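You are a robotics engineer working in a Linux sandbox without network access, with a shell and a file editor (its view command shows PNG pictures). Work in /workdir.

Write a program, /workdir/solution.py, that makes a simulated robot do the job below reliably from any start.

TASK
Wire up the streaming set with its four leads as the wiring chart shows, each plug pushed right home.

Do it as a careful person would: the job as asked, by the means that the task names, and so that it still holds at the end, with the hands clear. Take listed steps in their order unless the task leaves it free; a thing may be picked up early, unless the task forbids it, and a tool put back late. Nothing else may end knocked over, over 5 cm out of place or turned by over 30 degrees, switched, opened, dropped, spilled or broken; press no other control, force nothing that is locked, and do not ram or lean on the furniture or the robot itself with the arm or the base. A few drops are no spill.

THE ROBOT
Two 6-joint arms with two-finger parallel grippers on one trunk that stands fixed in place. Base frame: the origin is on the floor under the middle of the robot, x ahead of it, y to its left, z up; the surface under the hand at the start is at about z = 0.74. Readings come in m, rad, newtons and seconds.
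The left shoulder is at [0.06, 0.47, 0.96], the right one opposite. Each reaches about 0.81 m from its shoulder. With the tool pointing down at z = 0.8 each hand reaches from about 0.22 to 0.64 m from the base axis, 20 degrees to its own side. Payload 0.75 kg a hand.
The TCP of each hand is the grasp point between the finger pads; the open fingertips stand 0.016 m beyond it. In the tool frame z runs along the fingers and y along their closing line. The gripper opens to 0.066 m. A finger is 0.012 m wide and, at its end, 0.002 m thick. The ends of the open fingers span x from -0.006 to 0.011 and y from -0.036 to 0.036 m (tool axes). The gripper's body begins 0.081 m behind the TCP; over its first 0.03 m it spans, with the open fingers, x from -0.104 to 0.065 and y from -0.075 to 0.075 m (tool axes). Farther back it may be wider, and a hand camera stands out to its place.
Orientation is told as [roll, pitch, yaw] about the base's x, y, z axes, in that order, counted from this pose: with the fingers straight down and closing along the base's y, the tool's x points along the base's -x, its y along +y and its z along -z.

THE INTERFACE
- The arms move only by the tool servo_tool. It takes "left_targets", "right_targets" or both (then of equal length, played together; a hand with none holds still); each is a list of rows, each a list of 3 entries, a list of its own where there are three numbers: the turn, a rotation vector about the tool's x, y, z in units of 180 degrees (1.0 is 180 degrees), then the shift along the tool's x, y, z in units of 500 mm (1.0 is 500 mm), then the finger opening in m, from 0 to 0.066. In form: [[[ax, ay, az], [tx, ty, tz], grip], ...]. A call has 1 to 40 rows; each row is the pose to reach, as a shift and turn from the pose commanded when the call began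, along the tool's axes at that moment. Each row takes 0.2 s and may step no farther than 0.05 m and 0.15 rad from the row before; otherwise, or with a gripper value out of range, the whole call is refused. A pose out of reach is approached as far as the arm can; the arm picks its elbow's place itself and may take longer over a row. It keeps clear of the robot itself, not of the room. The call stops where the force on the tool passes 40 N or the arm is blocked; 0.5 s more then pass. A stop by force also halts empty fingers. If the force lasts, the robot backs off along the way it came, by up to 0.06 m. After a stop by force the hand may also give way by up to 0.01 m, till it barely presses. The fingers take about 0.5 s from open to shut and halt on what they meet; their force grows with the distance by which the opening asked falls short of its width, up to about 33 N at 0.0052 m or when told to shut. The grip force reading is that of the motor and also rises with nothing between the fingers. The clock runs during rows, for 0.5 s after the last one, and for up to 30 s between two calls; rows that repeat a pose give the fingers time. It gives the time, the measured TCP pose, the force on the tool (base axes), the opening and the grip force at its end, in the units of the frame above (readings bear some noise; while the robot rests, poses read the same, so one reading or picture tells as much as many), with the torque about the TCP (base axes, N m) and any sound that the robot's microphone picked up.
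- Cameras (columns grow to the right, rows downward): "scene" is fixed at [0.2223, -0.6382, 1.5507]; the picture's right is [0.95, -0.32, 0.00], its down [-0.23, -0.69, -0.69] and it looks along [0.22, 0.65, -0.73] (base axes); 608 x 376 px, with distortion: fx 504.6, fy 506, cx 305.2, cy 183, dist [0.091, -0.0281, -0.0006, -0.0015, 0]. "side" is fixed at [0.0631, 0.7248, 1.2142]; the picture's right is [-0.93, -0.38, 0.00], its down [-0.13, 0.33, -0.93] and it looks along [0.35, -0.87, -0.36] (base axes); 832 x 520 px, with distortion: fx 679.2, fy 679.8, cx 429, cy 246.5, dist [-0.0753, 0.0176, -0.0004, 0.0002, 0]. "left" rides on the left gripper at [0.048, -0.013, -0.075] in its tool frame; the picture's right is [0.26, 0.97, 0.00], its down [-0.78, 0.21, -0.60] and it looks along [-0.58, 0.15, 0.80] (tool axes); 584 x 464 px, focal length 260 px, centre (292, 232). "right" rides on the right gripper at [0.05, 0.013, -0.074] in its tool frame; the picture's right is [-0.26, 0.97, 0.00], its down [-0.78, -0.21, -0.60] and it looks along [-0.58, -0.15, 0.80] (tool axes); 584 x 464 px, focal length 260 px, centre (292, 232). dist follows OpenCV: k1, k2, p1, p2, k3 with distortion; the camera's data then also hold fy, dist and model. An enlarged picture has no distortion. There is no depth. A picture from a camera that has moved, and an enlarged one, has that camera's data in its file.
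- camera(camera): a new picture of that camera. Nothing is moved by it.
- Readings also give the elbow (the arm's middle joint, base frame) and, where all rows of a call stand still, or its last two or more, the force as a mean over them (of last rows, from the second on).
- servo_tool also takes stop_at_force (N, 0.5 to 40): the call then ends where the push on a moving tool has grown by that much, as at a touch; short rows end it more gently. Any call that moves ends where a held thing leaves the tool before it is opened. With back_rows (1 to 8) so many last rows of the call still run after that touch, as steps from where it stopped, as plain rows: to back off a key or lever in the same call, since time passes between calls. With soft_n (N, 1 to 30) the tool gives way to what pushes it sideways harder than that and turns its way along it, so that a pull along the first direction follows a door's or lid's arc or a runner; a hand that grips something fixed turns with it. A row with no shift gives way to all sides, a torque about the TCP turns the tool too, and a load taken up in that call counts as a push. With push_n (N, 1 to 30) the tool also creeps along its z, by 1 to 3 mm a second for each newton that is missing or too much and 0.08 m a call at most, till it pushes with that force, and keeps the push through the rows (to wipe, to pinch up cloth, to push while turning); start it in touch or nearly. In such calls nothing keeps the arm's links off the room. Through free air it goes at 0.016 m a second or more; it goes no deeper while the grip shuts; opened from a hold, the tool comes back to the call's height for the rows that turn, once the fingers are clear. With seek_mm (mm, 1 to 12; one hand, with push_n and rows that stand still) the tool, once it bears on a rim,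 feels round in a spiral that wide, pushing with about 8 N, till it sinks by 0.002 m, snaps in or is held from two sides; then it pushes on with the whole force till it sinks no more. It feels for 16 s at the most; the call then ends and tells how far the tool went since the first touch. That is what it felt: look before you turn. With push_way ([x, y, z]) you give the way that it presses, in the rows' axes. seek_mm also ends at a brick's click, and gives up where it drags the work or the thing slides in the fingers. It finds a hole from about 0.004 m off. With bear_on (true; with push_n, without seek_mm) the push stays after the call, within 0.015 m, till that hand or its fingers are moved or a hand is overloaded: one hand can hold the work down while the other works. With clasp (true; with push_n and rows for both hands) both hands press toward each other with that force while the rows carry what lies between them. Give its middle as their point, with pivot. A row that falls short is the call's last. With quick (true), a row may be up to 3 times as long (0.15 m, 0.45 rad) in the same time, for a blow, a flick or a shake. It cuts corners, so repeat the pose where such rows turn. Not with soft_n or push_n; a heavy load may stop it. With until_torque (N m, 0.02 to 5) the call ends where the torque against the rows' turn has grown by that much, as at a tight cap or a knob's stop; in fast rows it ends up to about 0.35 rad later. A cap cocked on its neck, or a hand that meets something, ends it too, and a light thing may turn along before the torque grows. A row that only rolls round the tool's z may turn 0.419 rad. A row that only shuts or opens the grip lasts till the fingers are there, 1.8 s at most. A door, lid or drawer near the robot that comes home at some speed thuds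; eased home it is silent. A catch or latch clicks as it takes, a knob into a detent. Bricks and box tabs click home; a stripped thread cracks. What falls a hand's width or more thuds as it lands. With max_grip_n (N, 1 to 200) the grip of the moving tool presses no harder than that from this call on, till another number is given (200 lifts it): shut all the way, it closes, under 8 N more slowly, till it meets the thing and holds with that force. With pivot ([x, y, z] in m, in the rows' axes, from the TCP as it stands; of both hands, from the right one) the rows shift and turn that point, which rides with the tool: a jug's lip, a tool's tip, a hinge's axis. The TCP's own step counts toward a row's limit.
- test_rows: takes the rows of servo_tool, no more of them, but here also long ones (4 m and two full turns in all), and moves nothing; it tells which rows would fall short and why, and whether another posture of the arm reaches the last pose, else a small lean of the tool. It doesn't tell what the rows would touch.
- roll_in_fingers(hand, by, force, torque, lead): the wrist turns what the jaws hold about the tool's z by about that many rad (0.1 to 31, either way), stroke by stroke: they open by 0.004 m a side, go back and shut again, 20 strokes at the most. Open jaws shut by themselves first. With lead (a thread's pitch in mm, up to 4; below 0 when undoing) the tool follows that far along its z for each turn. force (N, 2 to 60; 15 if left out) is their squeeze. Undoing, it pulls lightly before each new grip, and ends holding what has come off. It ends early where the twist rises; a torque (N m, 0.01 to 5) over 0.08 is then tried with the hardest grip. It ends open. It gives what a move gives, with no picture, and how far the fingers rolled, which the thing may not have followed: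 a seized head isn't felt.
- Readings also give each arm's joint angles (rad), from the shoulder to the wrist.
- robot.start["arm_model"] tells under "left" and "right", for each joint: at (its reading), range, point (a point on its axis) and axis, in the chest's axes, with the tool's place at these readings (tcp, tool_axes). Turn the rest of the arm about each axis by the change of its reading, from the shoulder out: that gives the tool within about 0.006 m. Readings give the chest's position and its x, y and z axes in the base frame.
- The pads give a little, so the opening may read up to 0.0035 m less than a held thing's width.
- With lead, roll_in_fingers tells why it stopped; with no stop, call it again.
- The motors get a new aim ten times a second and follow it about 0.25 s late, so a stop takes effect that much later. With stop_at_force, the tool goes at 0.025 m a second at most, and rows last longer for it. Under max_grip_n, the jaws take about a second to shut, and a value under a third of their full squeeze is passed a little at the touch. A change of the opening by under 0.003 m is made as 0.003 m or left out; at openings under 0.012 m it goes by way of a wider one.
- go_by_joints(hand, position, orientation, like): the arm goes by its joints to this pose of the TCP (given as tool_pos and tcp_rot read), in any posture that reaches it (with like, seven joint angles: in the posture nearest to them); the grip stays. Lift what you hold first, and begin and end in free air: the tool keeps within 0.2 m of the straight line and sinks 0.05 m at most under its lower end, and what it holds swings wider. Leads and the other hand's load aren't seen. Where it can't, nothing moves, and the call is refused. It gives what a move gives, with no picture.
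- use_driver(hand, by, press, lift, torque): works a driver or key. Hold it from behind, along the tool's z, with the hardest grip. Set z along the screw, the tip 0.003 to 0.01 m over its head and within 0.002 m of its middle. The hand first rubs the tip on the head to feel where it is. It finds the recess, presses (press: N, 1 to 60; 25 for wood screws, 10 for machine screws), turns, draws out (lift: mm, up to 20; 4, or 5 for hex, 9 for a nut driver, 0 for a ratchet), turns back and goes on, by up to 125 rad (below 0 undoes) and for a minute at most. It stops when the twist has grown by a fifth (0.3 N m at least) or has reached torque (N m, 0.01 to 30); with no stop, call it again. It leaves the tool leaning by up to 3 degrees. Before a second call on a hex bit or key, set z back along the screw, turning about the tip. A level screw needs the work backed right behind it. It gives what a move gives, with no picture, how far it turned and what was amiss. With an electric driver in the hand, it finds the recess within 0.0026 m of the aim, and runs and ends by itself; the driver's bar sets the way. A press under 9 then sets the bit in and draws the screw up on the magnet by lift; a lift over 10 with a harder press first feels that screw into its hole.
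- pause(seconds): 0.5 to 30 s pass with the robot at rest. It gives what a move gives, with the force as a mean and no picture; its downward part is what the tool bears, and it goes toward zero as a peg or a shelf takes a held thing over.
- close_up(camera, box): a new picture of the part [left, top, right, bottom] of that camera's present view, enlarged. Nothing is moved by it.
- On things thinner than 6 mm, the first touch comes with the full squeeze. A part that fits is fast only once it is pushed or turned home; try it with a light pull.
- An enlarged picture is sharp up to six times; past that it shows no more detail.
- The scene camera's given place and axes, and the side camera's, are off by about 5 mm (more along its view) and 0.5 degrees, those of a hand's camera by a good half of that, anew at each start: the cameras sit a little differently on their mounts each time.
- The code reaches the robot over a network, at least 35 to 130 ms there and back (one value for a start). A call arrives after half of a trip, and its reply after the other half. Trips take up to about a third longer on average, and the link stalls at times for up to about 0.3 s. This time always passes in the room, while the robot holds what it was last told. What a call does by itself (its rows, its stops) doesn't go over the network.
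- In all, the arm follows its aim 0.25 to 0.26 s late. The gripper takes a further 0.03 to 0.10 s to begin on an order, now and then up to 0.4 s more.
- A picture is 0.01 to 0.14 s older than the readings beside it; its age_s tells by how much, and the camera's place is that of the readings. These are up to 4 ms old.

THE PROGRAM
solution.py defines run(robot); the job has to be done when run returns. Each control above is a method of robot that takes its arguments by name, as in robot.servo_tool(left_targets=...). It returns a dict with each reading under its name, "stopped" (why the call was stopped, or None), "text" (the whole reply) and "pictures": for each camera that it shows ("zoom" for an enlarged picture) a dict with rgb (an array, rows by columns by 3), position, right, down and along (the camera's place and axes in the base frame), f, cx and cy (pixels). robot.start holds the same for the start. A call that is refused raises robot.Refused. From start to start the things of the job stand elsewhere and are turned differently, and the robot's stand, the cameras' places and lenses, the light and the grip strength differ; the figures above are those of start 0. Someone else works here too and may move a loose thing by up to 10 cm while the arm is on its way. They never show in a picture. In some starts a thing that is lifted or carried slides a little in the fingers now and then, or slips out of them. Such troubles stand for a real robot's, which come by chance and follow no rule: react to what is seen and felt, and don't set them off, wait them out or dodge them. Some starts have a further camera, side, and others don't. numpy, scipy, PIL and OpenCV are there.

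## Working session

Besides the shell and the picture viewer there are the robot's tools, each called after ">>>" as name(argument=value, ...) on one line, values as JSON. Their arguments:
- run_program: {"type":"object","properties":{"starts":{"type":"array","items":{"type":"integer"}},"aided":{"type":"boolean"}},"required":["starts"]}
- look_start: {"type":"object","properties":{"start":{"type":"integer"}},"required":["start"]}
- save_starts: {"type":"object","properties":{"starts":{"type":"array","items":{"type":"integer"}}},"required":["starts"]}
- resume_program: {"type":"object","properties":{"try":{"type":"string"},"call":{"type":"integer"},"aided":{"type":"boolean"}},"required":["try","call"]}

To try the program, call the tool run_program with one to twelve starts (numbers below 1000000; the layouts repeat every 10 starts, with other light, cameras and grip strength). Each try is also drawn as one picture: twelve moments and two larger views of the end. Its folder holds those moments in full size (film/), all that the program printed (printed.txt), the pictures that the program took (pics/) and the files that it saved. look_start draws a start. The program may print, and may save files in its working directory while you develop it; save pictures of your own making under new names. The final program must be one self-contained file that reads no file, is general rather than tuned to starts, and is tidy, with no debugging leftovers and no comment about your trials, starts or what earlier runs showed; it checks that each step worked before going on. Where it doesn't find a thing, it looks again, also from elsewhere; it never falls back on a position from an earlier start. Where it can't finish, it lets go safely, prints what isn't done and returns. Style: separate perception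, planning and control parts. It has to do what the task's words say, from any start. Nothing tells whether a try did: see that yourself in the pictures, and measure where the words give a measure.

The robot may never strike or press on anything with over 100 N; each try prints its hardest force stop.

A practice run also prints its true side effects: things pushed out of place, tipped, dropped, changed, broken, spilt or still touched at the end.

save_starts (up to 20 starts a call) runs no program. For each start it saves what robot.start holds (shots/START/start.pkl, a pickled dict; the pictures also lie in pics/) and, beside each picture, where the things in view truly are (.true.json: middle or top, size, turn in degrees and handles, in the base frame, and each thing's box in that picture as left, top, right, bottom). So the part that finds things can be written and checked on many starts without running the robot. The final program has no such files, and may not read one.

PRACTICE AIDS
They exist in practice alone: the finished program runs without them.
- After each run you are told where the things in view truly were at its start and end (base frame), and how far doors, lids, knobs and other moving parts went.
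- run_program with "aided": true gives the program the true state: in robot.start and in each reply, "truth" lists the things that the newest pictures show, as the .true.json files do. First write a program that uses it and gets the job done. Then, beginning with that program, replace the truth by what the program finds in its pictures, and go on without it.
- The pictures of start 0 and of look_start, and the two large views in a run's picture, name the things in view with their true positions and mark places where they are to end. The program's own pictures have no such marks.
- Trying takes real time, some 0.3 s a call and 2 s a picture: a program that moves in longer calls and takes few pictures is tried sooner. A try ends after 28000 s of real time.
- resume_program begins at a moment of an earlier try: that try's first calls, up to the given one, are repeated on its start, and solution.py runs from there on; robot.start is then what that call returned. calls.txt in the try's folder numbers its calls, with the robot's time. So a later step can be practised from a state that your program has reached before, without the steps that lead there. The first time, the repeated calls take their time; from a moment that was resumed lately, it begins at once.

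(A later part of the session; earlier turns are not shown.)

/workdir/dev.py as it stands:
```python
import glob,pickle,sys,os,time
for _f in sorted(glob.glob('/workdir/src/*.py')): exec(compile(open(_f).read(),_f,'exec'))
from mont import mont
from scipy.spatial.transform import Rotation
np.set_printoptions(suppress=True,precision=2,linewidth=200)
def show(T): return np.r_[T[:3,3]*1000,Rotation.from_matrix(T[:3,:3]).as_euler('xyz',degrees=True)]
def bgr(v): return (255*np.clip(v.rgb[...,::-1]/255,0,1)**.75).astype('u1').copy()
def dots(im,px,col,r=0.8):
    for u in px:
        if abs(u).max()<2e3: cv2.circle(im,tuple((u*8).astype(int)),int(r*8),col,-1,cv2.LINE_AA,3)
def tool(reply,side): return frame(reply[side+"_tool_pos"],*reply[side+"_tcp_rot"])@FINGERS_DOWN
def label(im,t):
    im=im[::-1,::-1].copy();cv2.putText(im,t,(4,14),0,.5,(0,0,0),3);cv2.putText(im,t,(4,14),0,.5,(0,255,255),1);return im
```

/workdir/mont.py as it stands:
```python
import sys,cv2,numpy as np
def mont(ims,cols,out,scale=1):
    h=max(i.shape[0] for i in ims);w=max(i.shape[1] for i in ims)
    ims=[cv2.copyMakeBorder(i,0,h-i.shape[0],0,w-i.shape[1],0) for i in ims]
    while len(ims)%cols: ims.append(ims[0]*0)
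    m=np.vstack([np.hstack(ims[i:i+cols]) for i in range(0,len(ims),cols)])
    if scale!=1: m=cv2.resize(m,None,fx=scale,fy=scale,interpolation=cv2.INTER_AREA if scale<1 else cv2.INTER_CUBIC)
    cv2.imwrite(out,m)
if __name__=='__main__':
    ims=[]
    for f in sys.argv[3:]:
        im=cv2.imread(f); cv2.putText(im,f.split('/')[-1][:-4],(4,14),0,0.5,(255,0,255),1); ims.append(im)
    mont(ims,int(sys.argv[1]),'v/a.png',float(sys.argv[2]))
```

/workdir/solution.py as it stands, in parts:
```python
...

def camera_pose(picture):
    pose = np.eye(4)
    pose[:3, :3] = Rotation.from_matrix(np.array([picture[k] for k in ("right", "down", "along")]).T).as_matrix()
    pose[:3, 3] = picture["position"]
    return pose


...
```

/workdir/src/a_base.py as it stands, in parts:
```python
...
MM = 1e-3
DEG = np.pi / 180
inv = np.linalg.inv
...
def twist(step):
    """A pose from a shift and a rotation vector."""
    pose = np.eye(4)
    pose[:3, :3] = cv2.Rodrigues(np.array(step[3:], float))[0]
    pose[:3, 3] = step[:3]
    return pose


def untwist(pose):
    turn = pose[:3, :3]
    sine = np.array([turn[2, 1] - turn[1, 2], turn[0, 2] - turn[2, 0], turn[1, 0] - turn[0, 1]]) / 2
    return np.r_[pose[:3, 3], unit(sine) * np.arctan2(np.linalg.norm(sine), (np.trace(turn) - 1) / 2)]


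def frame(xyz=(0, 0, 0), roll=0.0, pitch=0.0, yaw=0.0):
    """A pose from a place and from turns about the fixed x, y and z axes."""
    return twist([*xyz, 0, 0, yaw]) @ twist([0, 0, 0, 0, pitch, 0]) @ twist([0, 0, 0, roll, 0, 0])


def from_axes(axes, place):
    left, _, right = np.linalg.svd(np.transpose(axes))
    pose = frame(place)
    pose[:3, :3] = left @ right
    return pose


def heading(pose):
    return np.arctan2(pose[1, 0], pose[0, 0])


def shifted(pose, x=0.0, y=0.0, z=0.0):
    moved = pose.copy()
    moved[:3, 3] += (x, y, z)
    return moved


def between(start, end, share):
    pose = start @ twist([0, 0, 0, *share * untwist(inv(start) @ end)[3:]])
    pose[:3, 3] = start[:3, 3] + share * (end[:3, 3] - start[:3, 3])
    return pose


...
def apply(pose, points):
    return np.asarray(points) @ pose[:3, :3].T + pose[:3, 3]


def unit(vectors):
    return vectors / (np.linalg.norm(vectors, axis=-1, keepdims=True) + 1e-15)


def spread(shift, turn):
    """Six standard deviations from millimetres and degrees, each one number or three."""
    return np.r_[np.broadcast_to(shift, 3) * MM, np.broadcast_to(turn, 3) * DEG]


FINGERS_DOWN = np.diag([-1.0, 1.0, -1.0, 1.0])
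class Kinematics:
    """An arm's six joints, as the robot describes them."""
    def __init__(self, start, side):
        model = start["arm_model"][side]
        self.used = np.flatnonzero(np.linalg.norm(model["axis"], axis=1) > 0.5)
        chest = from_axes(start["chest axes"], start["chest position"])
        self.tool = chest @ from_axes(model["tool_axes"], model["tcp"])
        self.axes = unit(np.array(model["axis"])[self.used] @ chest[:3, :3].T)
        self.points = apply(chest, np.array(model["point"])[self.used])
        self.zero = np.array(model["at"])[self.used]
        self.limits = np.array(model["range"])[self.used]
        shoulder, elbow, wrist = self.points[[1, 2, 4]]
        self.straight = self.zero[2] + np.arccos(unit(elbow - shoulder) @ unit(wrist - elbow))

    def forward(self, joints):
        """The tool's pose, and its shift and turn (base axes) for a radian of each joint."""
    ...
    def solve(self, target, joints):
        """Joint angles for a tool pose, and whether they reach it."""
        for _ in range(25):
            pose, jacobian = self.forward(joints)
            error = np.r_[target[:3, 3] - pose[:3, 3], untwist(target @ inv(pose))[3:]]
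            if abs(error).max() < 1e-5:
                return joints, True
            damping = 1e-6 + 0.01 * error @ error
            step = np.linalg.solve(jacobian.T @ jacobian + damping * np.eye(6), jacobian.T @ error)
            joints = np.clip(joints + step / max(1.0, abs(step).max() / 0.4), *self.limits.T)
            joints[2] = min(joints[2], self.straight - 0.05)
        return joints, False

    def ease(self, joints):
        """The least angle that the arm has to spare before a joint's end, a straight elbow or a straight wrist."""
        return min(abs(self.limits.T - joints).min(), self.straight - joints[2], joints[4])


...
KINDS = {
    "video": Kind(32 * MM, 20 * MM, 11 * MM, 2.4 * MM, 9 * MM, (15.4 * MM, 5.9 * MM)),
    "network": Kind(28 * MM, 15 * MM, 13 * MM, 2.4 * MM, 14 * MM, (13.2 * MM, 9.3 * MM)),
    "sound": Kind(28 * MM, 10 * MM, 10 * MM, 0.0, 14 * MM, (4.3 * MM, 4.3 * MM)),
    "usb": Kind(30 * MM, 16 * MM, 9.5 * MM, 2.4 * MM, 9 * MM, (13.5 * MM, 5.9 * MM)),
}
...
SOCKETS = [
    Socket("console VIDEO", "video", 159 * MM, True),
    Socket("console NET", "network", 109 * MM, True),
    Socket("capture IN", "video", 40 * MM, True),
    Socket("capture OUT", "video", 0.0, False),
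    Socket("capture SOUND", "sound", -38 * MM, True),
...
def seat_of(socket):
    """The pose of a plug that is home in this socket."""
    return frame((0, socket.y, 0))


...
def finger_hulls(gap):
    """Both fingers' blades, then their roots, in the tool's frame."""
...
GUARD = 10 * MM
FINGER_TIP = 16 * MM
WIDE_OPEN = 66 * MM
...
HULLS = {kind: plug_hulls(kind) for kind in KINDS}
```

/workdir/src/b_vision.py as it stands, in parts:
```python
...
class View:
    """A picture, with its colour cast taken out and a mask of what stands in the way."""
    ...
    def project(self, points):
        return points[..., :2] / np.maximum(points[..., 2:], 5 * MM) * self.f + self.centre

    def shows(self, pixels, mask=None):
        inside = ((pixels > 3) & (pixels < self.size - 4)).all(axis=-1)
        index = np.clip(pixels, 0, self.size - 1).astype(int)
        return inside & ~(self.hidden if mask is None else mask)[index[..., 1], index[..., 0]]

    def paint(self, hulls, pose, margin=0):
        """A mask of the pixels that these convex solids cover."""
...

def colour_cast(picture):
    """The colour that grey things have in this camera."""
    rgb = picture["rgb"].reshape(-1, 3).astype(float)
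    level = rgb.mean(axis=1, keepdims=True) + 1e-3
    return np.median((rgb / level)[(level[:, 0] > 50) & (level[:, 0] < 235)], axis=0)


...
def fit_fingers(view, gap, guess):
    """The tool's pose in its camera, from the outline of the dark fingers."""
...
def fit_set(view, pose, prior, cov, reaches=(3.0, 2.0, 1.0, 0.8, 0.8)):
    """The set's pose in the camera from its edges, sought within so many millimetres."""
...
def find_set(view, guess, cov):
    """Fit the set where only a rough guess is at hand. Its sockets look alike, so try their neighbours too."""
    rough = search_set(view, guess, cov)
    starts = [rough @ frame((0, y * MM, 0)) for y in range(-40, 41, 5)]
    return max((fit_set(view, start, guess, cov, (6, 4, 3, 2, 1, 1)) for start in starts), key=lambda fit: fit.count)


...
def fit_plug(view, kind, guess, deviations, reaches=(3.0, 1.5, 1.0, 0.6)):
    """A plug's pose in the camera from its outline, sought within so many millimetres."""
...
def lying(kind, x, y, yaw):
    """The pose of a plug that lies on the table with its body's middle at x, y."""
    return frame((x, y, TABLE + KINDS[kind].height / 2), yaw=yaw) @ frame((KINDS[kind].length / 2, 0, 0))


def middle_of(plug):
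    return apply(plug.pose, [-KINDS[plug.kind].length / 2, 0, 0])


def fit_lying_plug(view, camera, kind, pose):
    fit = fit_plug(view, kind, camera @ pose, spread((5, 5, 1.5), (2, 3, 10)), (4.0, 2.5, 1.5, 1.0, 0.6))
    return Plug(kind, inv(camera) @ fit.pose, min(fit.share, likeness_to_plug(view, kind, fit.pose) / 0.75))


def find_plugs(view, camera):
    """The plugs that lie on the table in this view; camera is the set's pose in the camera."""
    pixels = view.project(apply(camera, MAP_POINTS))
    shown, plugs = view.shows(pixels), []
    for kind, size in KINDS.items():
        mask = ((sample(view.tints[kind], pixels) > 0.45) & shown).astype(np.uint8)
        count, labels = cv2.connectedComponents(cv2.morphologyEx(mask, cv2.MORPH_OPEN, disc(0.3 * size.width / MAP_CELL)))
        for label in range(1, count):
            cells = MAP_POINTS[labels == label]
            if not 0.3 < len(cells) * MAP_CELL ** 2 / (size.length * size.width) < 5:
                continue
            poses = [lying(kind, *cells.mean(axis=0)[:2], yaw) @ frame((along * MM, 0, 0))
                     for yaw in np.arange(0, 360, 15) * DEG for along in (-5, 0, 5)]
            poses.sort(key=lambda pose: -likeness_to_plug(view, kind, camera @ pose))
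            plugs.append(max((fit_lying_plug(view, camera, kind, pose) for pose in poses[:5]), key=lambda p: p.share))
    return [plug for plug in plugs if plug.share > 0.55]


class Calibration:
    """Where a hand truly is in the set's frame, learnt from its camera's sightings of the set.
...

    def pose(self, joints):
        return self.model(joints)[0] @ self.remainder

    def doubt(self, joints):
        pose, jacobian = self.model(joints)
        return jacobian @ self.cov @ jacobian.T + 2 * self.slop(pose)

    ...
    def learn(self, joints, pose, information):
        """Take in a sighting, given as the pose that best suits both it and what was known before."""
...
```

```bash
cd /workdir; python - <<'E'
import re
s=open('src/a_base.py').read()
s=s.replace('''        shoulder, elbow, wrist = self.points[[1, 2, 4]]
        self.straight = self.zero[2] + np.arccos(unit(elbow - shoulder) @ unit(wrist - elbow))
''','').replace('''            joints[2] = min(joints[2], self.straight - 0.05)
''','').replace('''"""The least angle that the arm has to spare before a joint's end, a straight elbow or a straight wrist."""
        return min(abs(self.limits.T - joints).min(), self.straight - joints[2], joints[4])''','''"""The least angle that the arm has to spare before a joint's end or a straight wrist."""
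        return min(abs(self.limits.T - joints).min(), joints[4])''')
open('src/a_base.py','w').write(s)
s=open('src/b_vision.py').read()
s=s.replace('''    return [plug for plug in plugs if plug.share > 0.55]
''','''    return [plug for plug in plugs if plug.share > 0.55 and in_full_view(view, camera, plug)]
''').replace('''def find_plugs(''','''def in_full_view(view, camera, plug):
    ends = np.outer(np.linspace(4 * MM, -KINDS[plug.kind].length - GUARD, 5), [1, 0, 0])
    return view.shows(view.project(apply(camera @ plug.pose, ends))).all()


def find_plugs(''')
s=s.replace('''    def pose(self, joints):
        return self.model''','''    def from_base(self, pose):
        return inv(self.AHEAD @ twist(self.values[:6])) @ pose

    def pose(self, joints):
        return self.model''')
open('src/b_vision.py','w').write(s)
E
cat > src/c_plan.py <<'E'


# ======================================================================================================
# Planning
# ======================================================================================================

Job = namedtuple("Job", "plug socket hand pitch")
PITCHES = np.array([27, 22, 32, 17, 12]) * DEG


def hand_at(x, y, z, pitch=0.0, yaw=0.0):
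    """A hand's pose, with its fingers leaning forward from straight down by the pitch."""
    return frame((x, y, z), pitch=-pitch, yaw=yaw) @ FINGERS_DOWN


def grasp_of(kind, pitch):
    """The hand's pose in the plug's frame: the finger ends lie beside the body's middle, just under its axis."""
    return hand_at(-KINDS[kind].length / 2, 0, -1.7 * MM, pitch) @ frame((0, 0, -FINGER_TIP))


def easy_pitch(hand, kind, grasp_at, seat):
    """The first pitch at which this hand can both take the plug there and push it into the seat."""
    for pitch in PITCHES:
        grasp = grasp_of(kind, pitch)
        if hand.ease(grasp_at @ grasp) > 0.25 and hand.ease(seat @ grasp) > 0.4:
            return pitch
    return None


def choose_job(hands, plugs, sockets, failures):
    jobs = []
    for socket, plug, hand in itertools.product(sockets, plugs, hands):
        if plug.kind != socket.kind:
            continue
        pitch = easy_pitch(hand, plug.kind, plug.pose, seat_of(socket))
        if pitch is None:
            continue
        others = [p for p in plugs if p is not plug]
        mates = [p for p in others if p.kind == plug.kind]
        rest = [s for s in sockets if s.kind == socket.kind and s != socket]
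        crossed = any((middle_of(p)[1] - middle_of(plug)[1]) * (s.y - socket.y) < 0 for p in mates for s in rest)
        covered = sum(abs(middle_of(p)[1] - socket.y) < 0.03 for p in others)
        cost = 3 * crossed + covered + 2 * failures[socket] + (not hand.active) * 0.5 - 0.3 * hand.ease(seat_of(socket) @ grasp_of(plug.kind, pitch))
        jobs.append((cost, Job(plug, socket, hand, pitch)))
    return min(jobs, key=lambda entry: entry[0])[1] if jobs else None
E
cat > src/d_control.py <<'E'


# ======================================================================================================
# Control
# ======================================================================================================

class Setback(Exception):
    """A step did not work, and the plan has to be made anew."""


class Arm:
    """An arm as its motors read it. Each joint trails its aim by some play, so the aim is led by that much."""

    PLAY = np.array([6.0, 12.0, 8.5, 3.0, 2.5, 3.0]) * 1e-3

    def __init__(self, robot, side):
        self.robot, self.side = robot, side
        self.chain = Kinematics(robot.start, side)
        self.grip = WIDE_OPEN
        self.aim = None
        self.read(robot.start)

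    def read(self, reply):
        self.reply = reply
        self.pose = frame(reply[self.side + "_tool_pos"], *reply[self.side + "_tcp_rot"]) @ FINGERS_DOWN
        self.gap = reply[self.side + "_finger_gap"]
        self.joints = self.chain.solve(self.pose, np.array(reply[self.side + "_joint angles"])[self.chain.used])[0]
        lead = 0 if self.aim is None else np.clip(self.aim - self.joints, -self.PLAY, self.PLAY)
        self.aim = self.joints + lead

    def play(self, aims, **options):
        for first in range(0, len(aims), 40):
            start = inv(self.chain.forward(self.aim)[0])
            steps = [untwist(start @ self.chain.forward(aim)[0]) for aim in aims[first:first + 40]]
            rows = [[(step[3:] / np.pi).tolist(), (step[:3] / 0.5).tolist(), self.grip] for step in steps]
            reply = self.robot.servo_tool(**{self.side + "_targets": rows}, **options)
            self.aim = None if reply["stopped"] else aims[first:first + 40][-1]
            self.read(reply)
            if reply["stopped"]:
                break
        return reply

    def follow(self, path, **options):
        """Move through these joint angles and come to rest at the last."""
        aims, before, lead = [], self.joints, self.aim - self.joints
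        for joints in path:
            moved = abs(joints - before) > 0.7e-3
            lead = np.where(moved, np.sign(joints - before) * self.PLAY, 0.85 * lead)
            before = np.where(moved, joints, before)
            aims.append(joints + lead)
        return self.play(aims + aims[-1:], **options)

    def stand(self, rows, **options):
        return self.play([self.aim] * rows, **options)

    def picture(self, box=None):
        reply = self.robot.close_up(camera=self.side, box=box) if box else self.robot.camera(camera=self.side)
        self.read(reply)
        return reply["pictures"]["zoom" if box else self.side]


class Hand:
    """An arm with its camera, moved and read in the set's frame."""

    TRAVEL_HEIGHT = 0.055

    def __init__(self, robot, side):
        self.arm = Arm(robot, side)
        self.side = 1 if side == "left" else -1
        self.lens = robot.start["pictures"][side]
        axes = [self.lens[name] for name in ("right", "down", "along")]
        self.mount = inv(from_axes(axes, self.lens["position"])) @ self.arm.pose
        self.cast = colour_cast(self.lens)
        self.calibration = Calibration(self.arm.chain)
        self.active = True

    @property
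    def pose(self):
        return self.calibration.pose(self.arm.joints)

    @property
    def camera(self):
        """The set's pose in the camera."""
        return self.mount @ inv(self.pose)

    def ease(self, pose):
        bearing = np.arctan2(0.47 - self.side * pose[1, 3], 0.4)
        joints, reached = self.calibration.solve(pose, np.array([bearing, 0.7, 1.5, -0.5 * self.side, 0.8, bearing]))
        return self.arm.chain.ease(joints) if reached else -1.0

    def go(self, *poses, stride=0.03, **options):
        """Move along straight lines through these poses."""
        path, start = [self.arm.joints], self.pose
        for end in poses:
            step = untwist(inv(start) @ end)
            count = int(max(np.linalg.norm(step[:3]) / stride, np.linalg.norm(step[3:]) / 0.1)) + 1
            for i in range(count):
                path.append(self.calibration.solve(between(start, end, (i + 1) / count), path[-1])[0])
            start = end
        return self.arm.follow(path[1:], **options)

    def settle(self, pose, tolerance, stride=5 * MM):
        for _ in range(3):
            self.go(pose, stride=stride)
            if np.linalg.norm(self.pose[:3, 3] - pose[:3, 3]) < tolerance:
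                break

    def travel(self, pose):
        """Go up, across and down, so as to pass over the plugs and cords."""
        ends = [shifted(p, z=self.TRAVEL_HEIGHT - p[2, 3]) for p in (self.pose, pose) if p[2, 3] < self.TRAVEL_HEIGHT]
        self.active = True
        self.go(*ends, pose)

    def park(self):
        if self.active:
            self.travel(self.calibration.from_base(hand_at(0.32, 0.33 * self.side, 0.98)))
            self.active = False

    def set_grip(self, opening, rows=1):
        self.arm.grip = float(min(opening, WIDE_OPEN))
        self.arm.stand(rows)

    def look(self, at=None, zoom=1):
        """A view through the camera, enlarged round a point of the set's frame if one is given."""
        box = None
        if at is not None:
            size, (x, y, depth) = np.array(self.lens["rgb"].shape[1::-1]), apply(self.camera, at)
            middle = np.array([x, y]) / depth * self.lens["f"] + [self.lens["cx"], self.lens["cy"]]
            middle = np.clip(middle, size / zoom / 2, size - size / zoom / 2)
            box = [int(edge) for edge in np.r_[middle - size / zoom / 2, middle + size / zoom / 2]]
        view = View(self.arm.picture(box), self.cast)
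        view.hidden = view.paint(finger_hulls(self.arm.gap), self.mount, 2 + zoom)
        return view

    def locate(self, view, search=False):
        """Correct the hand's pose by the set in this view, and tell whether the set was seen well."""
        guess, cov = self.camera, self.calibration.doubt(self.arm.joints)
        fit = fit_set(view, guess, guess, cov)
        if search and fit.share < 0.8:
            fit = find_set(view, guess, cov)
        if fit.share < 0.7 or fit.count < (100 if not self.calibration.sightings else 20):
            return False
        self.calibration.learn(self.arm.joints, inv(fit.pose) @ self.mount, fit.information)
        return True


class Wiring:
    """The job as a whole."""

    def __init__(self, robot):
        self.hands = [Hand(robot, side) for side in ("left", "right")]
        self.plugs = []
        self.seated = set()
        self.failures = Counter()

    @property
    def open_sockets(self):
        return [socket for socket in SOCKETS if socket.wired and socket not in self.seated]

    def use(self, hand):
        for other in self.hands:
            if other is not hand:
                other.park()

    def look(self, hand, at=None, zoom=1):
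        view = hand.look(at, zoom)
        for socket in self.seated:
            view.hidden |= view.paint(HULLS[socket.kind], hand.camera @ seat_of(socket), 4 * zoom)
        return view

    # ---- Finding the set and the plugs ----

    def calibrate(self, hand):
        self.use(hand)
        for x, y, z in ((0.36, 0.05, 0.97), (0.33, 0.15, 1.0), (0.36, -0.03, 0.94), (0.39, 0.1, 0.92)):
            hand.travel(hand.calibration.from_base(hand_at(x, y * hand.side, z, 27 * DEG)))
            picture = hand.arm.picture()
            view = View(picture, hand.cast)
            fingers = fit_fingers(view, hand.arm.gap, hand.mount)
            hand.mount = fingers.pose if fingers.share > 0.6 else hand.mount
            view.hidden = view.paint(finger_hulls(hand.arm.gap), hand.mount, 3)
            if fingers.share > 0.6 and hand.locate(view, search=True):
                break
        else:
            raise Setback("the set was not found")
        for y, pitch, yaw in ((0.03, 25, -15), (0.14, 20, -25), (0.10, 27, 15)):
            pose = hand.calibration.from_base(hand_at(0.38, y * hand.side, 0.87, pitch * DEG, yaw * hand.side * DEG))
            hand.travel(pose)
            self.observe(hand, search=True)

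    def observe(self, hand, search=False):
        """Look, and bring the list of loose plugs up to date."""
        view = self.look(hand)
        hand.locate(view, search)
        found = find_plugs(view, hand.camera)
        found.sort(key=lambda plug: -plug.share)
        kept = [old for old in self.plugs if not in_full_view(view, hand.camera, old) and not any(
            new.kind == old.kind and np.linalg.norm(middle_of(new) - middle_of(old)) < 0.015 for new in found)]
        self.plugs = found + kept
        return view

    def survey(self, hand, places):
        self.use(hand)
        hand.arm.grip = WIDE_OPEN
        for x, y in places:
            pose = hand.calibration.from_base(hand_at(x, y * hand.side, 0.95))
            hand.travel(shifted(pose, x=x - pose[0, 3]))
            self.observe(hand)

    # ---- Taking a plug ----

    def pick(self, hand, plug, pitch):
        """Take the plug and lift it. Gives its pose in the tool's frame."""
        size, grasp = KINDS[plug.kind], grasp_of(plug.kind, pitch)
        self.plugs = [other for other in self.plugs if other is not plug]
        self.use(hand)
        hand.arm.grip = WIDE_OPEN
        hand.travel(shifted(plug.pose @ frame((-0.02, 0, 0)) @ grasp, z=0.05))
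        hand.locate(self.look(hand))
        for height in (15 * MM, 0):
            view = self.look(hand, middle_of(plug), 2.5)
            plug = fit_lying_plug(view, hand.camera, plug.kind, plug.pose)
            if plug.share < 0.6:
                raise Setback(f"the {plug.kind} plug is not where it was seen")
            level = lying(plug.kind, *middle_of(plug)[:2], heading(plug.pose))
            hand.arm.grip = size.width + 16 * MM
            hand.settle(shifted(level @ grasp, z=height), 1.5 * MM if height else MM, 10 * MM if height else 5 * MM)
        hand.set_grip(0.0)
        held = inv(hand.pose) @ level
        held[1, 3] = 0
        if not -2.5 * MM < hand.arm.gap - size.width < MM:
            raise Setback(f"the fingers did not close on the {plug.kind} plug")
        hand.go(shifted(hand.pose, z=0.03), stride=0.01)
        return self.see_held(hand, plug.kind, held)

    def see_held(self, hand, kind, held, locate=False):
        view = self.look(hand, apply(hand.pose @ held, [-8 * MM, 0, 0]), 3)
        fit = fit_plug(view, kind, hand.mount @ held, spread((3, 1, 3), (2, 8, 2)))
        if fit.share < 0.5:
            raise Setback(f"the {kind} plug is not seen in the fingers")
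        if locate:
            view.hidden |= view.paint(HULLS[kind], fit.pose, 10)
            hand.locate(view)
        return inv(hand.mount) @ fit.pose

    # ---- Plugging in ----

    def line_up(self, hand, socket, held):
        def before(distance):
            return seat_of(socket) @ frame((-KINDS[socket.kind].tongue - distance, 0, 0)) @ inv(held)

        hand.travel(shifted(before(25 * MM), z=5 * MM))
        hand.locate(self.look(hand))
        held = self.see_held(hand, socket.kind, held, locate=True)
        hand.settle(before(10 * MM), MM)
        held = self.see_held(hand, socket.kind, held, locate=True)
        hand.settle(before(3 * MM), 0.5 * MM, 2 * MM)
        return self.see_held(hand, socket.kind, held, locate=True)

    def push(self, hand, force, rows=5, **options):
        ahead = hand.calibration.solve(shifted(hand.pose, x=5 * MM), hand.arm.joints)[0]
        way = unit((inv(hand.arm.pose) @ hand.arm.chain.forward(ahead)[0])[:3, 3])
        return hand.arm.stand(rows, push_n=force, push_way=way.tolist(), **options)

    def plug_in(self, hand, socket, held):
        held = self.line_up(hand, socket, held)
        for _ in range(3):
            reply = self.push(hand, 25, seek_mm=2)
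            held = self.see_held(hand, socket.kind, held)
            if "snap" in reply["text"]:
                break
        hand.set_grip(KINDS[socket.kind].width + 14 * MM)
        hand.go(shifted(hand.pose, x=-0.01, z=0.025), stride=0.01)
        view = hand.look(apply(seat_of(socket), [-0.012, 0, 0]), 2.5)
        fit = fit_plug(view, socket.kind, hand.camera @ seat_of(socket), spread((3, 1, 1), 2))
        if fit.share < 0.5:
            raise Setback("not in")
        self.seated.add(socket)

    def work(self):
        for hand in self.hands:
            self.calibrate(hand)
            self.survey(hand, [(-0.13, 0.05), (-0.13, 0.2)])
        for _ in range(12):
            job = choose_job(self.hands, self.plugs, self.open_sockets, self.failures)
            if job is None:
                break
            try:
                self.plug_in(job.hand, job.socket, self.pick(job.hand, job.plug, job.pitch))
                print(f"{job.socket.name}: plugged in")
            except Setback as setback:
                print(f"{job.socket.name}: {setback}")
                self.failures[job.socket] += 1
                job.hand.set_grip(0.04)
                self.survey(job.hand, [(-0.13, 0.05), (-0.13, 0.2)])
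        for hand in self.hands:
            hand.park()


def run(robot):
    Wiring(robot).work()
E
cat > tail.py <<'E'


# ---------------- development only ----------------
import pickle as _pk, functools as _ft
from scipy.spatial.transform import Rotation as _R
np.set_printoptions(suppress=True,precision=1,linewidth=220)
def _show(T): return np.r_[T[:3,3]*1000,_R.from_matrix(T[:3,:3]).as_euler('xyz',degrees=True)]
_LOG=[];_NOTES=[];_STATE={}
def _p(*a): _NOTES.append(' '.join(str(x) for x in (f"[{len(_LOG)-1} {_LOG[-1][2].get('time_s',0):.0f}s]",*a)))
class _Rec:
    def __init__(s,r):
        s._r=r;s.start=r.start;s.Refused=r.Refused;_LOG.append(('start',{},s._pack(r.start)))
    def _pack(s,rep):
        rep=dict(rep);rep['pictures']={k:{**p,'rgb':cv2.imencode('.png',p['rgb'])[1]} for k,p in (rep.get('pictures') or {}).items() if k!='scene' and k!='side'};return rep
    def __getattr__(s,n):
        def f(**k):
            rep=getattr(s._r,n)(**k);_LOG.append((n,k,s._pack(rep)))
            x=[l for l in rep['text'].split('\n') if l.startswith(('heard','stopped','the '))]
            if x: _p('   >>',x)
            return rep
        return f
def _wrap(owner,name,after):
    g=globals() if owner is None else None
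    f=g[name] if g else getattr(owner,name)
    def w(*a,**k):
        r=f(*a,**k);after(r,*a,**k);return r
    if g: g[name]=w
    else: setattr(owner,name,w)
def _truth(kind):
    t=_LOG[-1][2].get('truth') or []
    return [(x['centre'],x.get('yaw'),x.get('tilt')) for x in t if x['name']==kind+' plug']
_wrap(Hand,'go',lambda r,h,*P,**k:_p('  go',h.arm.side,_show(P[-1]@FINGERS_DOWN),'err',_show(h.pose@FINGERS_DOWN)-_show(P[-1]@FINGERS_DOWN),'F',r[h.arm.side+'_wrist_force'],'q',h.arm.joints[[2,4]].round(2).tolist()))
_wrap(Hand,'set_grip',lambda r,h,*a,**k:_p('  grip',a,h.arm.gap,h.arm.reply[h.arm.side+'_grasp_force'],_show(h.pose@FINGERS_DOWN)))
_wrap(None,'fit_fingers',lambda r,v,g,P:_p('  fingers',round(r.share,2),_show(inv(P)@r.pose)))
_wrap(None,'find_plugs',lambda r,*a:_p('  plugs',[(p.kind[0],*(middle_of(p)*1e3).round().astype(int).tolist(),round(heading(p.pose)/DEG),round(float(p.share),2)) for p in r]))
_wrap(None,'choose_job',lambda j,*a:_p('JOB',j and (j.socket.name,j.hand.arm.side,round(j.pitch/DEG),_show(j.plug.pose))))
_wrap(Wiring,'push',lambda r,w,h,*a,**k:_p('  push',a,k,_show(h.pose@_STATE['held']),'F',r[h.arm.side+'_wrist_force']))
def _locate(h,view,search=False,_f=Hand.locate):
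    H=h.pose;r=_f(h,view,search);_p('  locate',r,_STATE['set'],_show(h.pose@FINGERS_DOWN)-_show(H@FINGERS_DOWN));return r
Hand.locate=_locate
_wrap(None,'fit_set',lambda r,*a:_STATE.update(set=(round(float(r.share),2),int(r.count))))
_wrap(None,'find_set',lambda r,*a:_STATE.update(set=('find',round(float(r.share),2),int(r.count))))
_wrap(None,'fit_plug',lambda r,*a,**k:_STATE.update(plug=r))
def _held(r,w,h,kind,held,*a,**k):
    _STATE['held']=r;_p('  held',round(_STATE['plug'].share,2),_show(inv(held)@r),'in set',_show(h.pose@r),_truth(kind))
_wrap(Wiring,'see_held',_held)
_run=run
def run(robot):
    try: _run(_Rec(robot))
    finally:
        _pk.dump(_LOG,open('out.pkl','wb'));open('notes.txt','w').write('\n'.join(_NOTES)+'\n')
E
cat > t1.py <<'E'
from dev import *
st=pickle.load(open('shots/0/start.pkl','rb'))
class R: start=st
for side in('left','right'):
    h=Hand(R,side);print(h.arm.joints,h.cast)
    for y in(0.35,0.25,0.15,0.05,0,-0.03,-0.06):
        t=time.time();print(y,[[round(float(h.ease(lying('video',-.09,y*h.side,w*h.side*DEG)@grasp_of('video',p*DEG))),2) for p in(27,17)] for w in(-35,0,35)],[round(float(h.ease(frame((0,y*h.side,0))@grasp_of('video',p*DEG))),2) for p in(32,27,17)],round(time.time()-t,2))
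E
python t1.py
```

```text
[0.9  0.28 1.42 0.   1.46 0.9 ] [1.05 1.01 0.94]
0.35 [[0.18, 0.24], [0.2, 0.25], [0.52, 0.49]] [0.21, 0.26, 0.49] 0.01
0.25 [[-0.03, 0.29], [0.33, 0.41], [0.66, 0.66]] [0.38, 0.43, 0.61] 0.01
0.15 [[0.16, 0.43], [0.51, 0.6], [0.49, 0.52]] [0.57, 0.6, 0.56] 0.01
0.05 [[0.37, 0.47], [0.43, 0.4], [0.25, 0.28]] [0.4, 0.38, 0.32] 0.01
0 [[0.41, 0.35], [0.3, 0.26], [0.03, 0.08]] [0.24, 0.21, 0.11] 0.01
-0.03 [[0.34, 0.26], [0.2, 0.15], [-1.0, -1.0]] [0.11, 0.05, -1.0] 0.02
-0.06 [[0.25, 0.14], [0.06, -1.0], [-1.0, -1.0]] [-1.0, -1.0, -1.0] 0.03
[ 1.05  0.16  1.29 -0.    1.71  1.04] [1.06 1.01 0.93]
0.35 [[0.18, 0.24], [0.2, 0.25], [0.52, 0.49]] [0.21, 0.26, 0.49] 0.01
0.25 [[0.03, 0.29], [0.33, 0.41], [0.66, 0.66]] [0.38, 0.43, 0.61] 0.01
0.15 [[0.16, 0.43], [0.51, 0.6], [0.49, 0.52]] [0.57, 0.6, 0.56] 0.01
0.05 [[0.37, 0.47], [0.43, 0.4], [0.25, 0.28]] [0.39, 0.38, 0.32] 0.01
0 [[0.41, 0.35], [0.3, 0.26], [0.03, 0.08]] [0.24, 0.21, 0.1] 0.01
-0.03 [[0.34, 0.26], [0.2, 0.14], [-1.0, -1.0]] [0.1, 0.05, -1.0] 0.02
-0.06 [[0.25, 0.14], [0.06, -1.0], [-1.0, -1.0]] [-1.0, -1.0, -1.0] 0.03
```

```bash
cd /workdir; python - <<'E'
s=open('src/a_base.py').read()
s=s.replace('''"""The least angle that the arm has to spare before a joint's end or a straight wrist."""
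        return min(abs(self.limits.T - joints).min(), joints[4])''','''"""How far the arm is from a joint's end, a straight elbow and a straight wrist; 1 is just enough."""
        return min(abs(self.limits.T - joints).min() / 0.07, joints[2] / 0.35, joints[4] / 0.25)''')
open('src/a_base.py','w').write(s)
s=open('src/c_plan.py').read()
s=s.replace("hand.ease(grasp_at @ grasp) > 0.25 and hand.ease(seat @ grasp) > 0.4","hand.ease(grasp_at @ grasp) > 1 and hand.ease(seat @ grasp) > 1.3").replace("- 0.3 * hand.ease(","- 0.1 * hand.ease(")
open('src/c_plan.py','w').write(s)
E
python t1.py | head -8; cat > mk.sh <<'E'
#!/bin/sh
cat /workdir/src/*.py /workdir/tail.py $1 > /workdir/solution.py
E
chmod +x mk.sh; ./mk.sh
```

```text
[0.9  0.28 1.42 0.   1.46 0.9 ] [1.05 1.01 0.94]
0.35 [[0.71, 0.96], [0.8, 1.01], [2.08, 1.95]] [0.82, 1.05, 1.95] 0.01
0.25 [[-0.12, 1.16], [1.34, 1.64], [2.8, 2.64]] [1.53, 1.72, 2.44] 0.01
0.15 [[0.64, 1.72], [2.06, 2.4], [3.64, 3.46]] [2.3, 2.49, 3.13] 0.01
0.05 [[1.48, 2.53], [2.95, 3.34], [3.09, 3.15]] [3.22, 3.41, 2.92] 0.01
0 [[1.97, 3.05], [3.38, 3.02], [0.4, 1.15]] [2.73, 2.47, 1.51] 0.01
-0.03 [[2.3, 3.0], [2.79, 2.08], [-1.0, -1.0]] [1.52, 0.71, -1.0] 0.02
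-0.06 [[2.69, 2.04], [0.84, -1.0], [-1.0, -1.0]] [-1.0, -1.0, -1.0] 0.03
```

>>> run_program(starts=[0], aided=true)

```text
start 0: the program crashed; ended at 4 s after 3 calls; force stops 0; side effects: none; picture: runs/010_start0/film.png
truly, at the start (base frame, m): video lead middle [0.271, 0.126, 0.743]; video plug middle [0.389, 0.165, 0.745], turned -85.0 degrees; video plug middle [0.394, 0.109, 0.745], turned -85.0 degrees; network lead middle [0.326, 0.031, 0.743]; network plug middle [0.452, 0.03, 0.746], turned -104.0 degrees; network plug middle [0.438, -0.025, 0.746], turned -104.0 degrees; sound lead middle [0.303, -0.119, 0.745]; sound plug middle [0.408, -0.071, 0.745], turned -84.0 degrees; sound plug middle [0.436, -0.112, 0.745], turned -79.0 degrees; usb lead middle [0.299, -0.157, 0.743]; usb plug middle [0.424, -0.178, 0.745], turned -108.0 degrees; usb plug middle [0.396, -0.226, 0.745], turned -110.0 degrees; game cartridge middle [0.325, 0.365, 0.748], turned -6.0 degrees; portable drive middle [0.455, 0.365, 0.748], turned 5.0 degrees; brown postal box right front ear middle [0.288, 0.469, 0.741], turned to -0.0 degrees (shut 90.0, open 0.0); brown postal box right side middle [0.378, 0.469, 0.741], turned to 0.0 degrees (shut 90.0, open 0.0)
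truly, at the end (base frame, m): video lead middle [0.271, 0.126, 0.743]; video plug middle [0.389, 0.165, 0.745], turned -85.0 degrees; video plug middle [0.394, 0.109, 0.745], turned -85.0 degrees; network lead middle [0.326, 0.031, 0.743]; network plug middle [0.452, 0.03, 0.746], turned -104.0 degrees; network plug middle [0.438, -0.025, 0.746], turned -104.0 degrees; sound lead middle [0.303, -0.119, 0.745]; sound plug middle [0.408, -0.071, 0.745], turned -84.0 degrees; sound plug middle [0.436, -0.112, 0.745], turned -79.0 degrees; usb lead middle [0.299, -0.157, 0.743]; usb plug middle [0.424, -0.178, 0.745], turned -108.0 degrees; usb plug middle [0.396, -0.226, 0.745], turned -110.0 degrees; worn stick module middle [0.405, -0.39, 0.757], turned -90.0 degrees; new stick module middle [0.439, -0.52, 0.775], turned -89.0 degrees; gamepad faceplate middle [0.445, -0.54, 0.776], turned -90.0 degrees; modular gamepad shell middle [0.428, -0.54, 0.761], turned -90.0 degrees
truly, parts that move: brown postal box right front ear turns from 90 (shut) to 0 (open) degrees: -0 at the start, -0 to -0 on the way, -0 at the end; brown postal box right side turns from 90 (shut) to 0 (open) degrees: 0 at the start, 0 to 0 on the way, 0 at the end
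Traceback (most recent call last):
  File "solution.py", line 1001, in run
    try: _run(_Rec(robot))
         ~~~~^^^^^^^^^^^^^
  File "solution.py", line 952, in run
    Wiring(robot).work()
    ~~~~~~~~~~~~~~~~~~^^
  File "solution.py", line 933, in work
    self.calibrate(hand)
    ~~~~~~~~~~~~~~^^^^^^
  File "solution.py", line 828, in calibrate
    picture = hand.arm.picture()
  File "solution.py", line 709, in picture
    self.read(reply)
    ~~~~~~~~~^^^^^^^
  File "solution.py", line 676, in read
    self.pose = frame(reply[self.side + "_tool_pos"], *reply[self.side + "_tcp_rot"]) @ FINGERS_DOWN
                      ~~~~~^^^^^^^^^^^^^^^^^^^^^^^^^
KeyError: 'left_tool_pos'
```

```bash
cd /workdir; python - <<'E'
s=open('src/d_control.py').read()
s=s.replace('''        self.read(robot.start)

    def read(self, reply):
        self.reply = reply
        self.pose = frame(reply[self.side + "_tool_pos"], *reply[self.side + "_tcp_rot"]) @ FINGERS_DOWN
        self.gap = reply[self.side + "_finger_gap"]
        self.joints = self.chain.solve(self.pose, np.array(reply[self.side + "_joint angles"])[self.chain.used])[0]
        lead''','''        self.read(robot.start)
        self.mount = inv(camera_pose(robot.start["pictures"][side])) @ self.pose

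    def read(self, reply):
        self.reply = reply
        self.gap = reply[self.side + "_finger_gap"]
        self.joints = np.array(reply[self.side + "_joint angles"])[self.chain.used]
        self.arrive(frame(reply[self.side + "_tool_pos"], *reply[self.side + "_tcp_rot"]) @ FINGERS_DOWN)

    def arrive(self, pose):
        self.pose = pose
        self.joints = self.chain.solve(pose, self.joints)[0]
        lead''')
s=s.replace('''        self.read(reply)
        return reply["pictures"]["zoom" if box else self.side]
''','''        picture = reply["pictures"]["zoom" if box else self.side]
        self.arrive(camera_pose(picture) @ self.mount)
        return picture
''')
s=s.replace('''        axes = [self.lens[name] for name in ("right", "down", "along")]
        self.mount = inv(from_axes(axes, self.lens["position"])) @ self.arm.pose
''','''        self.mount = self.arm.mount
''')
open('src/d_control.py','w').write(s)
s=open('src/b_vision.py').read()
s=s.replace('''def colour_cast(''','''def camera_pose(picture):
    return from_axes([picture[axis] for axis in ("right", "down", "along")], picture["position"])


def colour_cast(''')
open('src/b_vision.py','w').write(s)
s=open('tail.py').read()
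s=s.replace('''{_LOG[-1][2].get('time_s',0):.0f}s''','''{max(e[2].get('time_s',0) for e in _LOG[-5:]):.0f}s''')
open('tail.py','w').write(s)
E
./mk.sh
```

```text
(no output)
```

>>> run_program(starts=[0], aided=true)

```text
start 0: the program ran to its end; ended at 673 s after 381 calls; force stops 5, the hardest at 55 N; side effects: none; picture: runs/011_start0/film.png
truly, at the start (base frame, m): video lead middle [0.271, 0.126, 0.743]; video plug middle [0.389, 0.165, 0.745], turned -85.0 degrees; video plug middle [0.394, 0.109, 0.745], turned -85.0 degrees; network lead middle [0.326, 0.031, 0.743]; network plug middle [0.452, 0.03, 0.746], turned -104.0 degrees; network plug middle [0.438, -0.025, 0.746], turned -104.0 degrees; sound lead middle [0.303, -0.119, 0.745]; sound plug middle [0.408, -0.071, 0.745], turned -84.0 degrees; sound plug middle [0.436, -0.112, 0.745], turned -79.0 degrees; usb lead middle [0.299, -0.157, 0.743]; usb plug middle [0.424, -0.178, 0.745], turned -108.0 degrees; usb plug middle [0.396, -0.226, 0.745], turned -110.0 degrees; game cartridge middle [0.325, 0.365, 0.748], turned -6.0 degrees; portable drive middle [0.455, 0.365, 0.748], turned 5.0 degrees; brown postal box right front ear middle [0.288, 0.469, 0.741], turned to -0.0 degrees (shut 90.0, open 0.0); brown postal box right side middle [0.378, 0.469, 0.741], turned to 0.0 degrees (shut 90.0, open 0.0)
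truly, at the end (base frame, m): video lead middle [0.352, 0.042, 0.744]; video plug middle [0.467, 0.117, 0.745], turned -71.0 degrees; video plug middle [0.471, 0.009, 0.745], turned -82.0 degrees; network lead middle [0.361, -0.023, 0.757]; network plug middle [0.475, 0.081, 0.788], turned -79.0 degrees; network plug middle [0.46, -0.153, 0.746], turned -125.0 degrees; sound lead middle [0.397, -0.134, 0.751]; sound plug middle [0.489, -0.065, 0.747], turned -40.0 degrees; sound plug middle [0.467, -0.259, 0.747], turned -137.0 degrees; usb lead middle [0.351, -0.138, 0.744]; usb plug middle [0.472, -0.099, 0.745], turned -89.0 degrees; usb plug middle [0.469, -0.194, 0.745], turned -101.0 degrees; game cartridge middle [0.325, 0.365, 0.748], turned -6.0 degrees; worn stick module middle [0.405, -0.39, 0.757], turned -90.0 degrees; portable drive middle [0.455, 0.365, 0.748], turned 5.0 degrees; brown postal box right front ear middle [0.288, 0.469, 0.741], turned to -0.0 degrees (shut 90.0, open 0.0)
truly, parts that move: brown postal box right front ear turns from 90 (shut) to 0 (open) degrees: -0 at the start, -0 to -0 on the way, -0 at the end; brown postal box right side turns from 90 (shut) to 0 (open) degrees: 0 at the start, 0 to 0 on the way, 0 at the end
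capture SOUND: the sound plug is not seen in the fingers
capture USB: not in
computer NET: the network plug is not seen in the fingers
computer USB: not in
computer LINE: the sound plug is not seen in the fingers
console NET: plugged in
capture IN: not in
console VIDEO: the video plug is not seen in the fingers
capture IN: the video plug is not seen in the fingers
console VIDEO: the fingers did not close on the video plug
computer NET: not in
capture SOUND: the sound plug is not seen in the fingers
```

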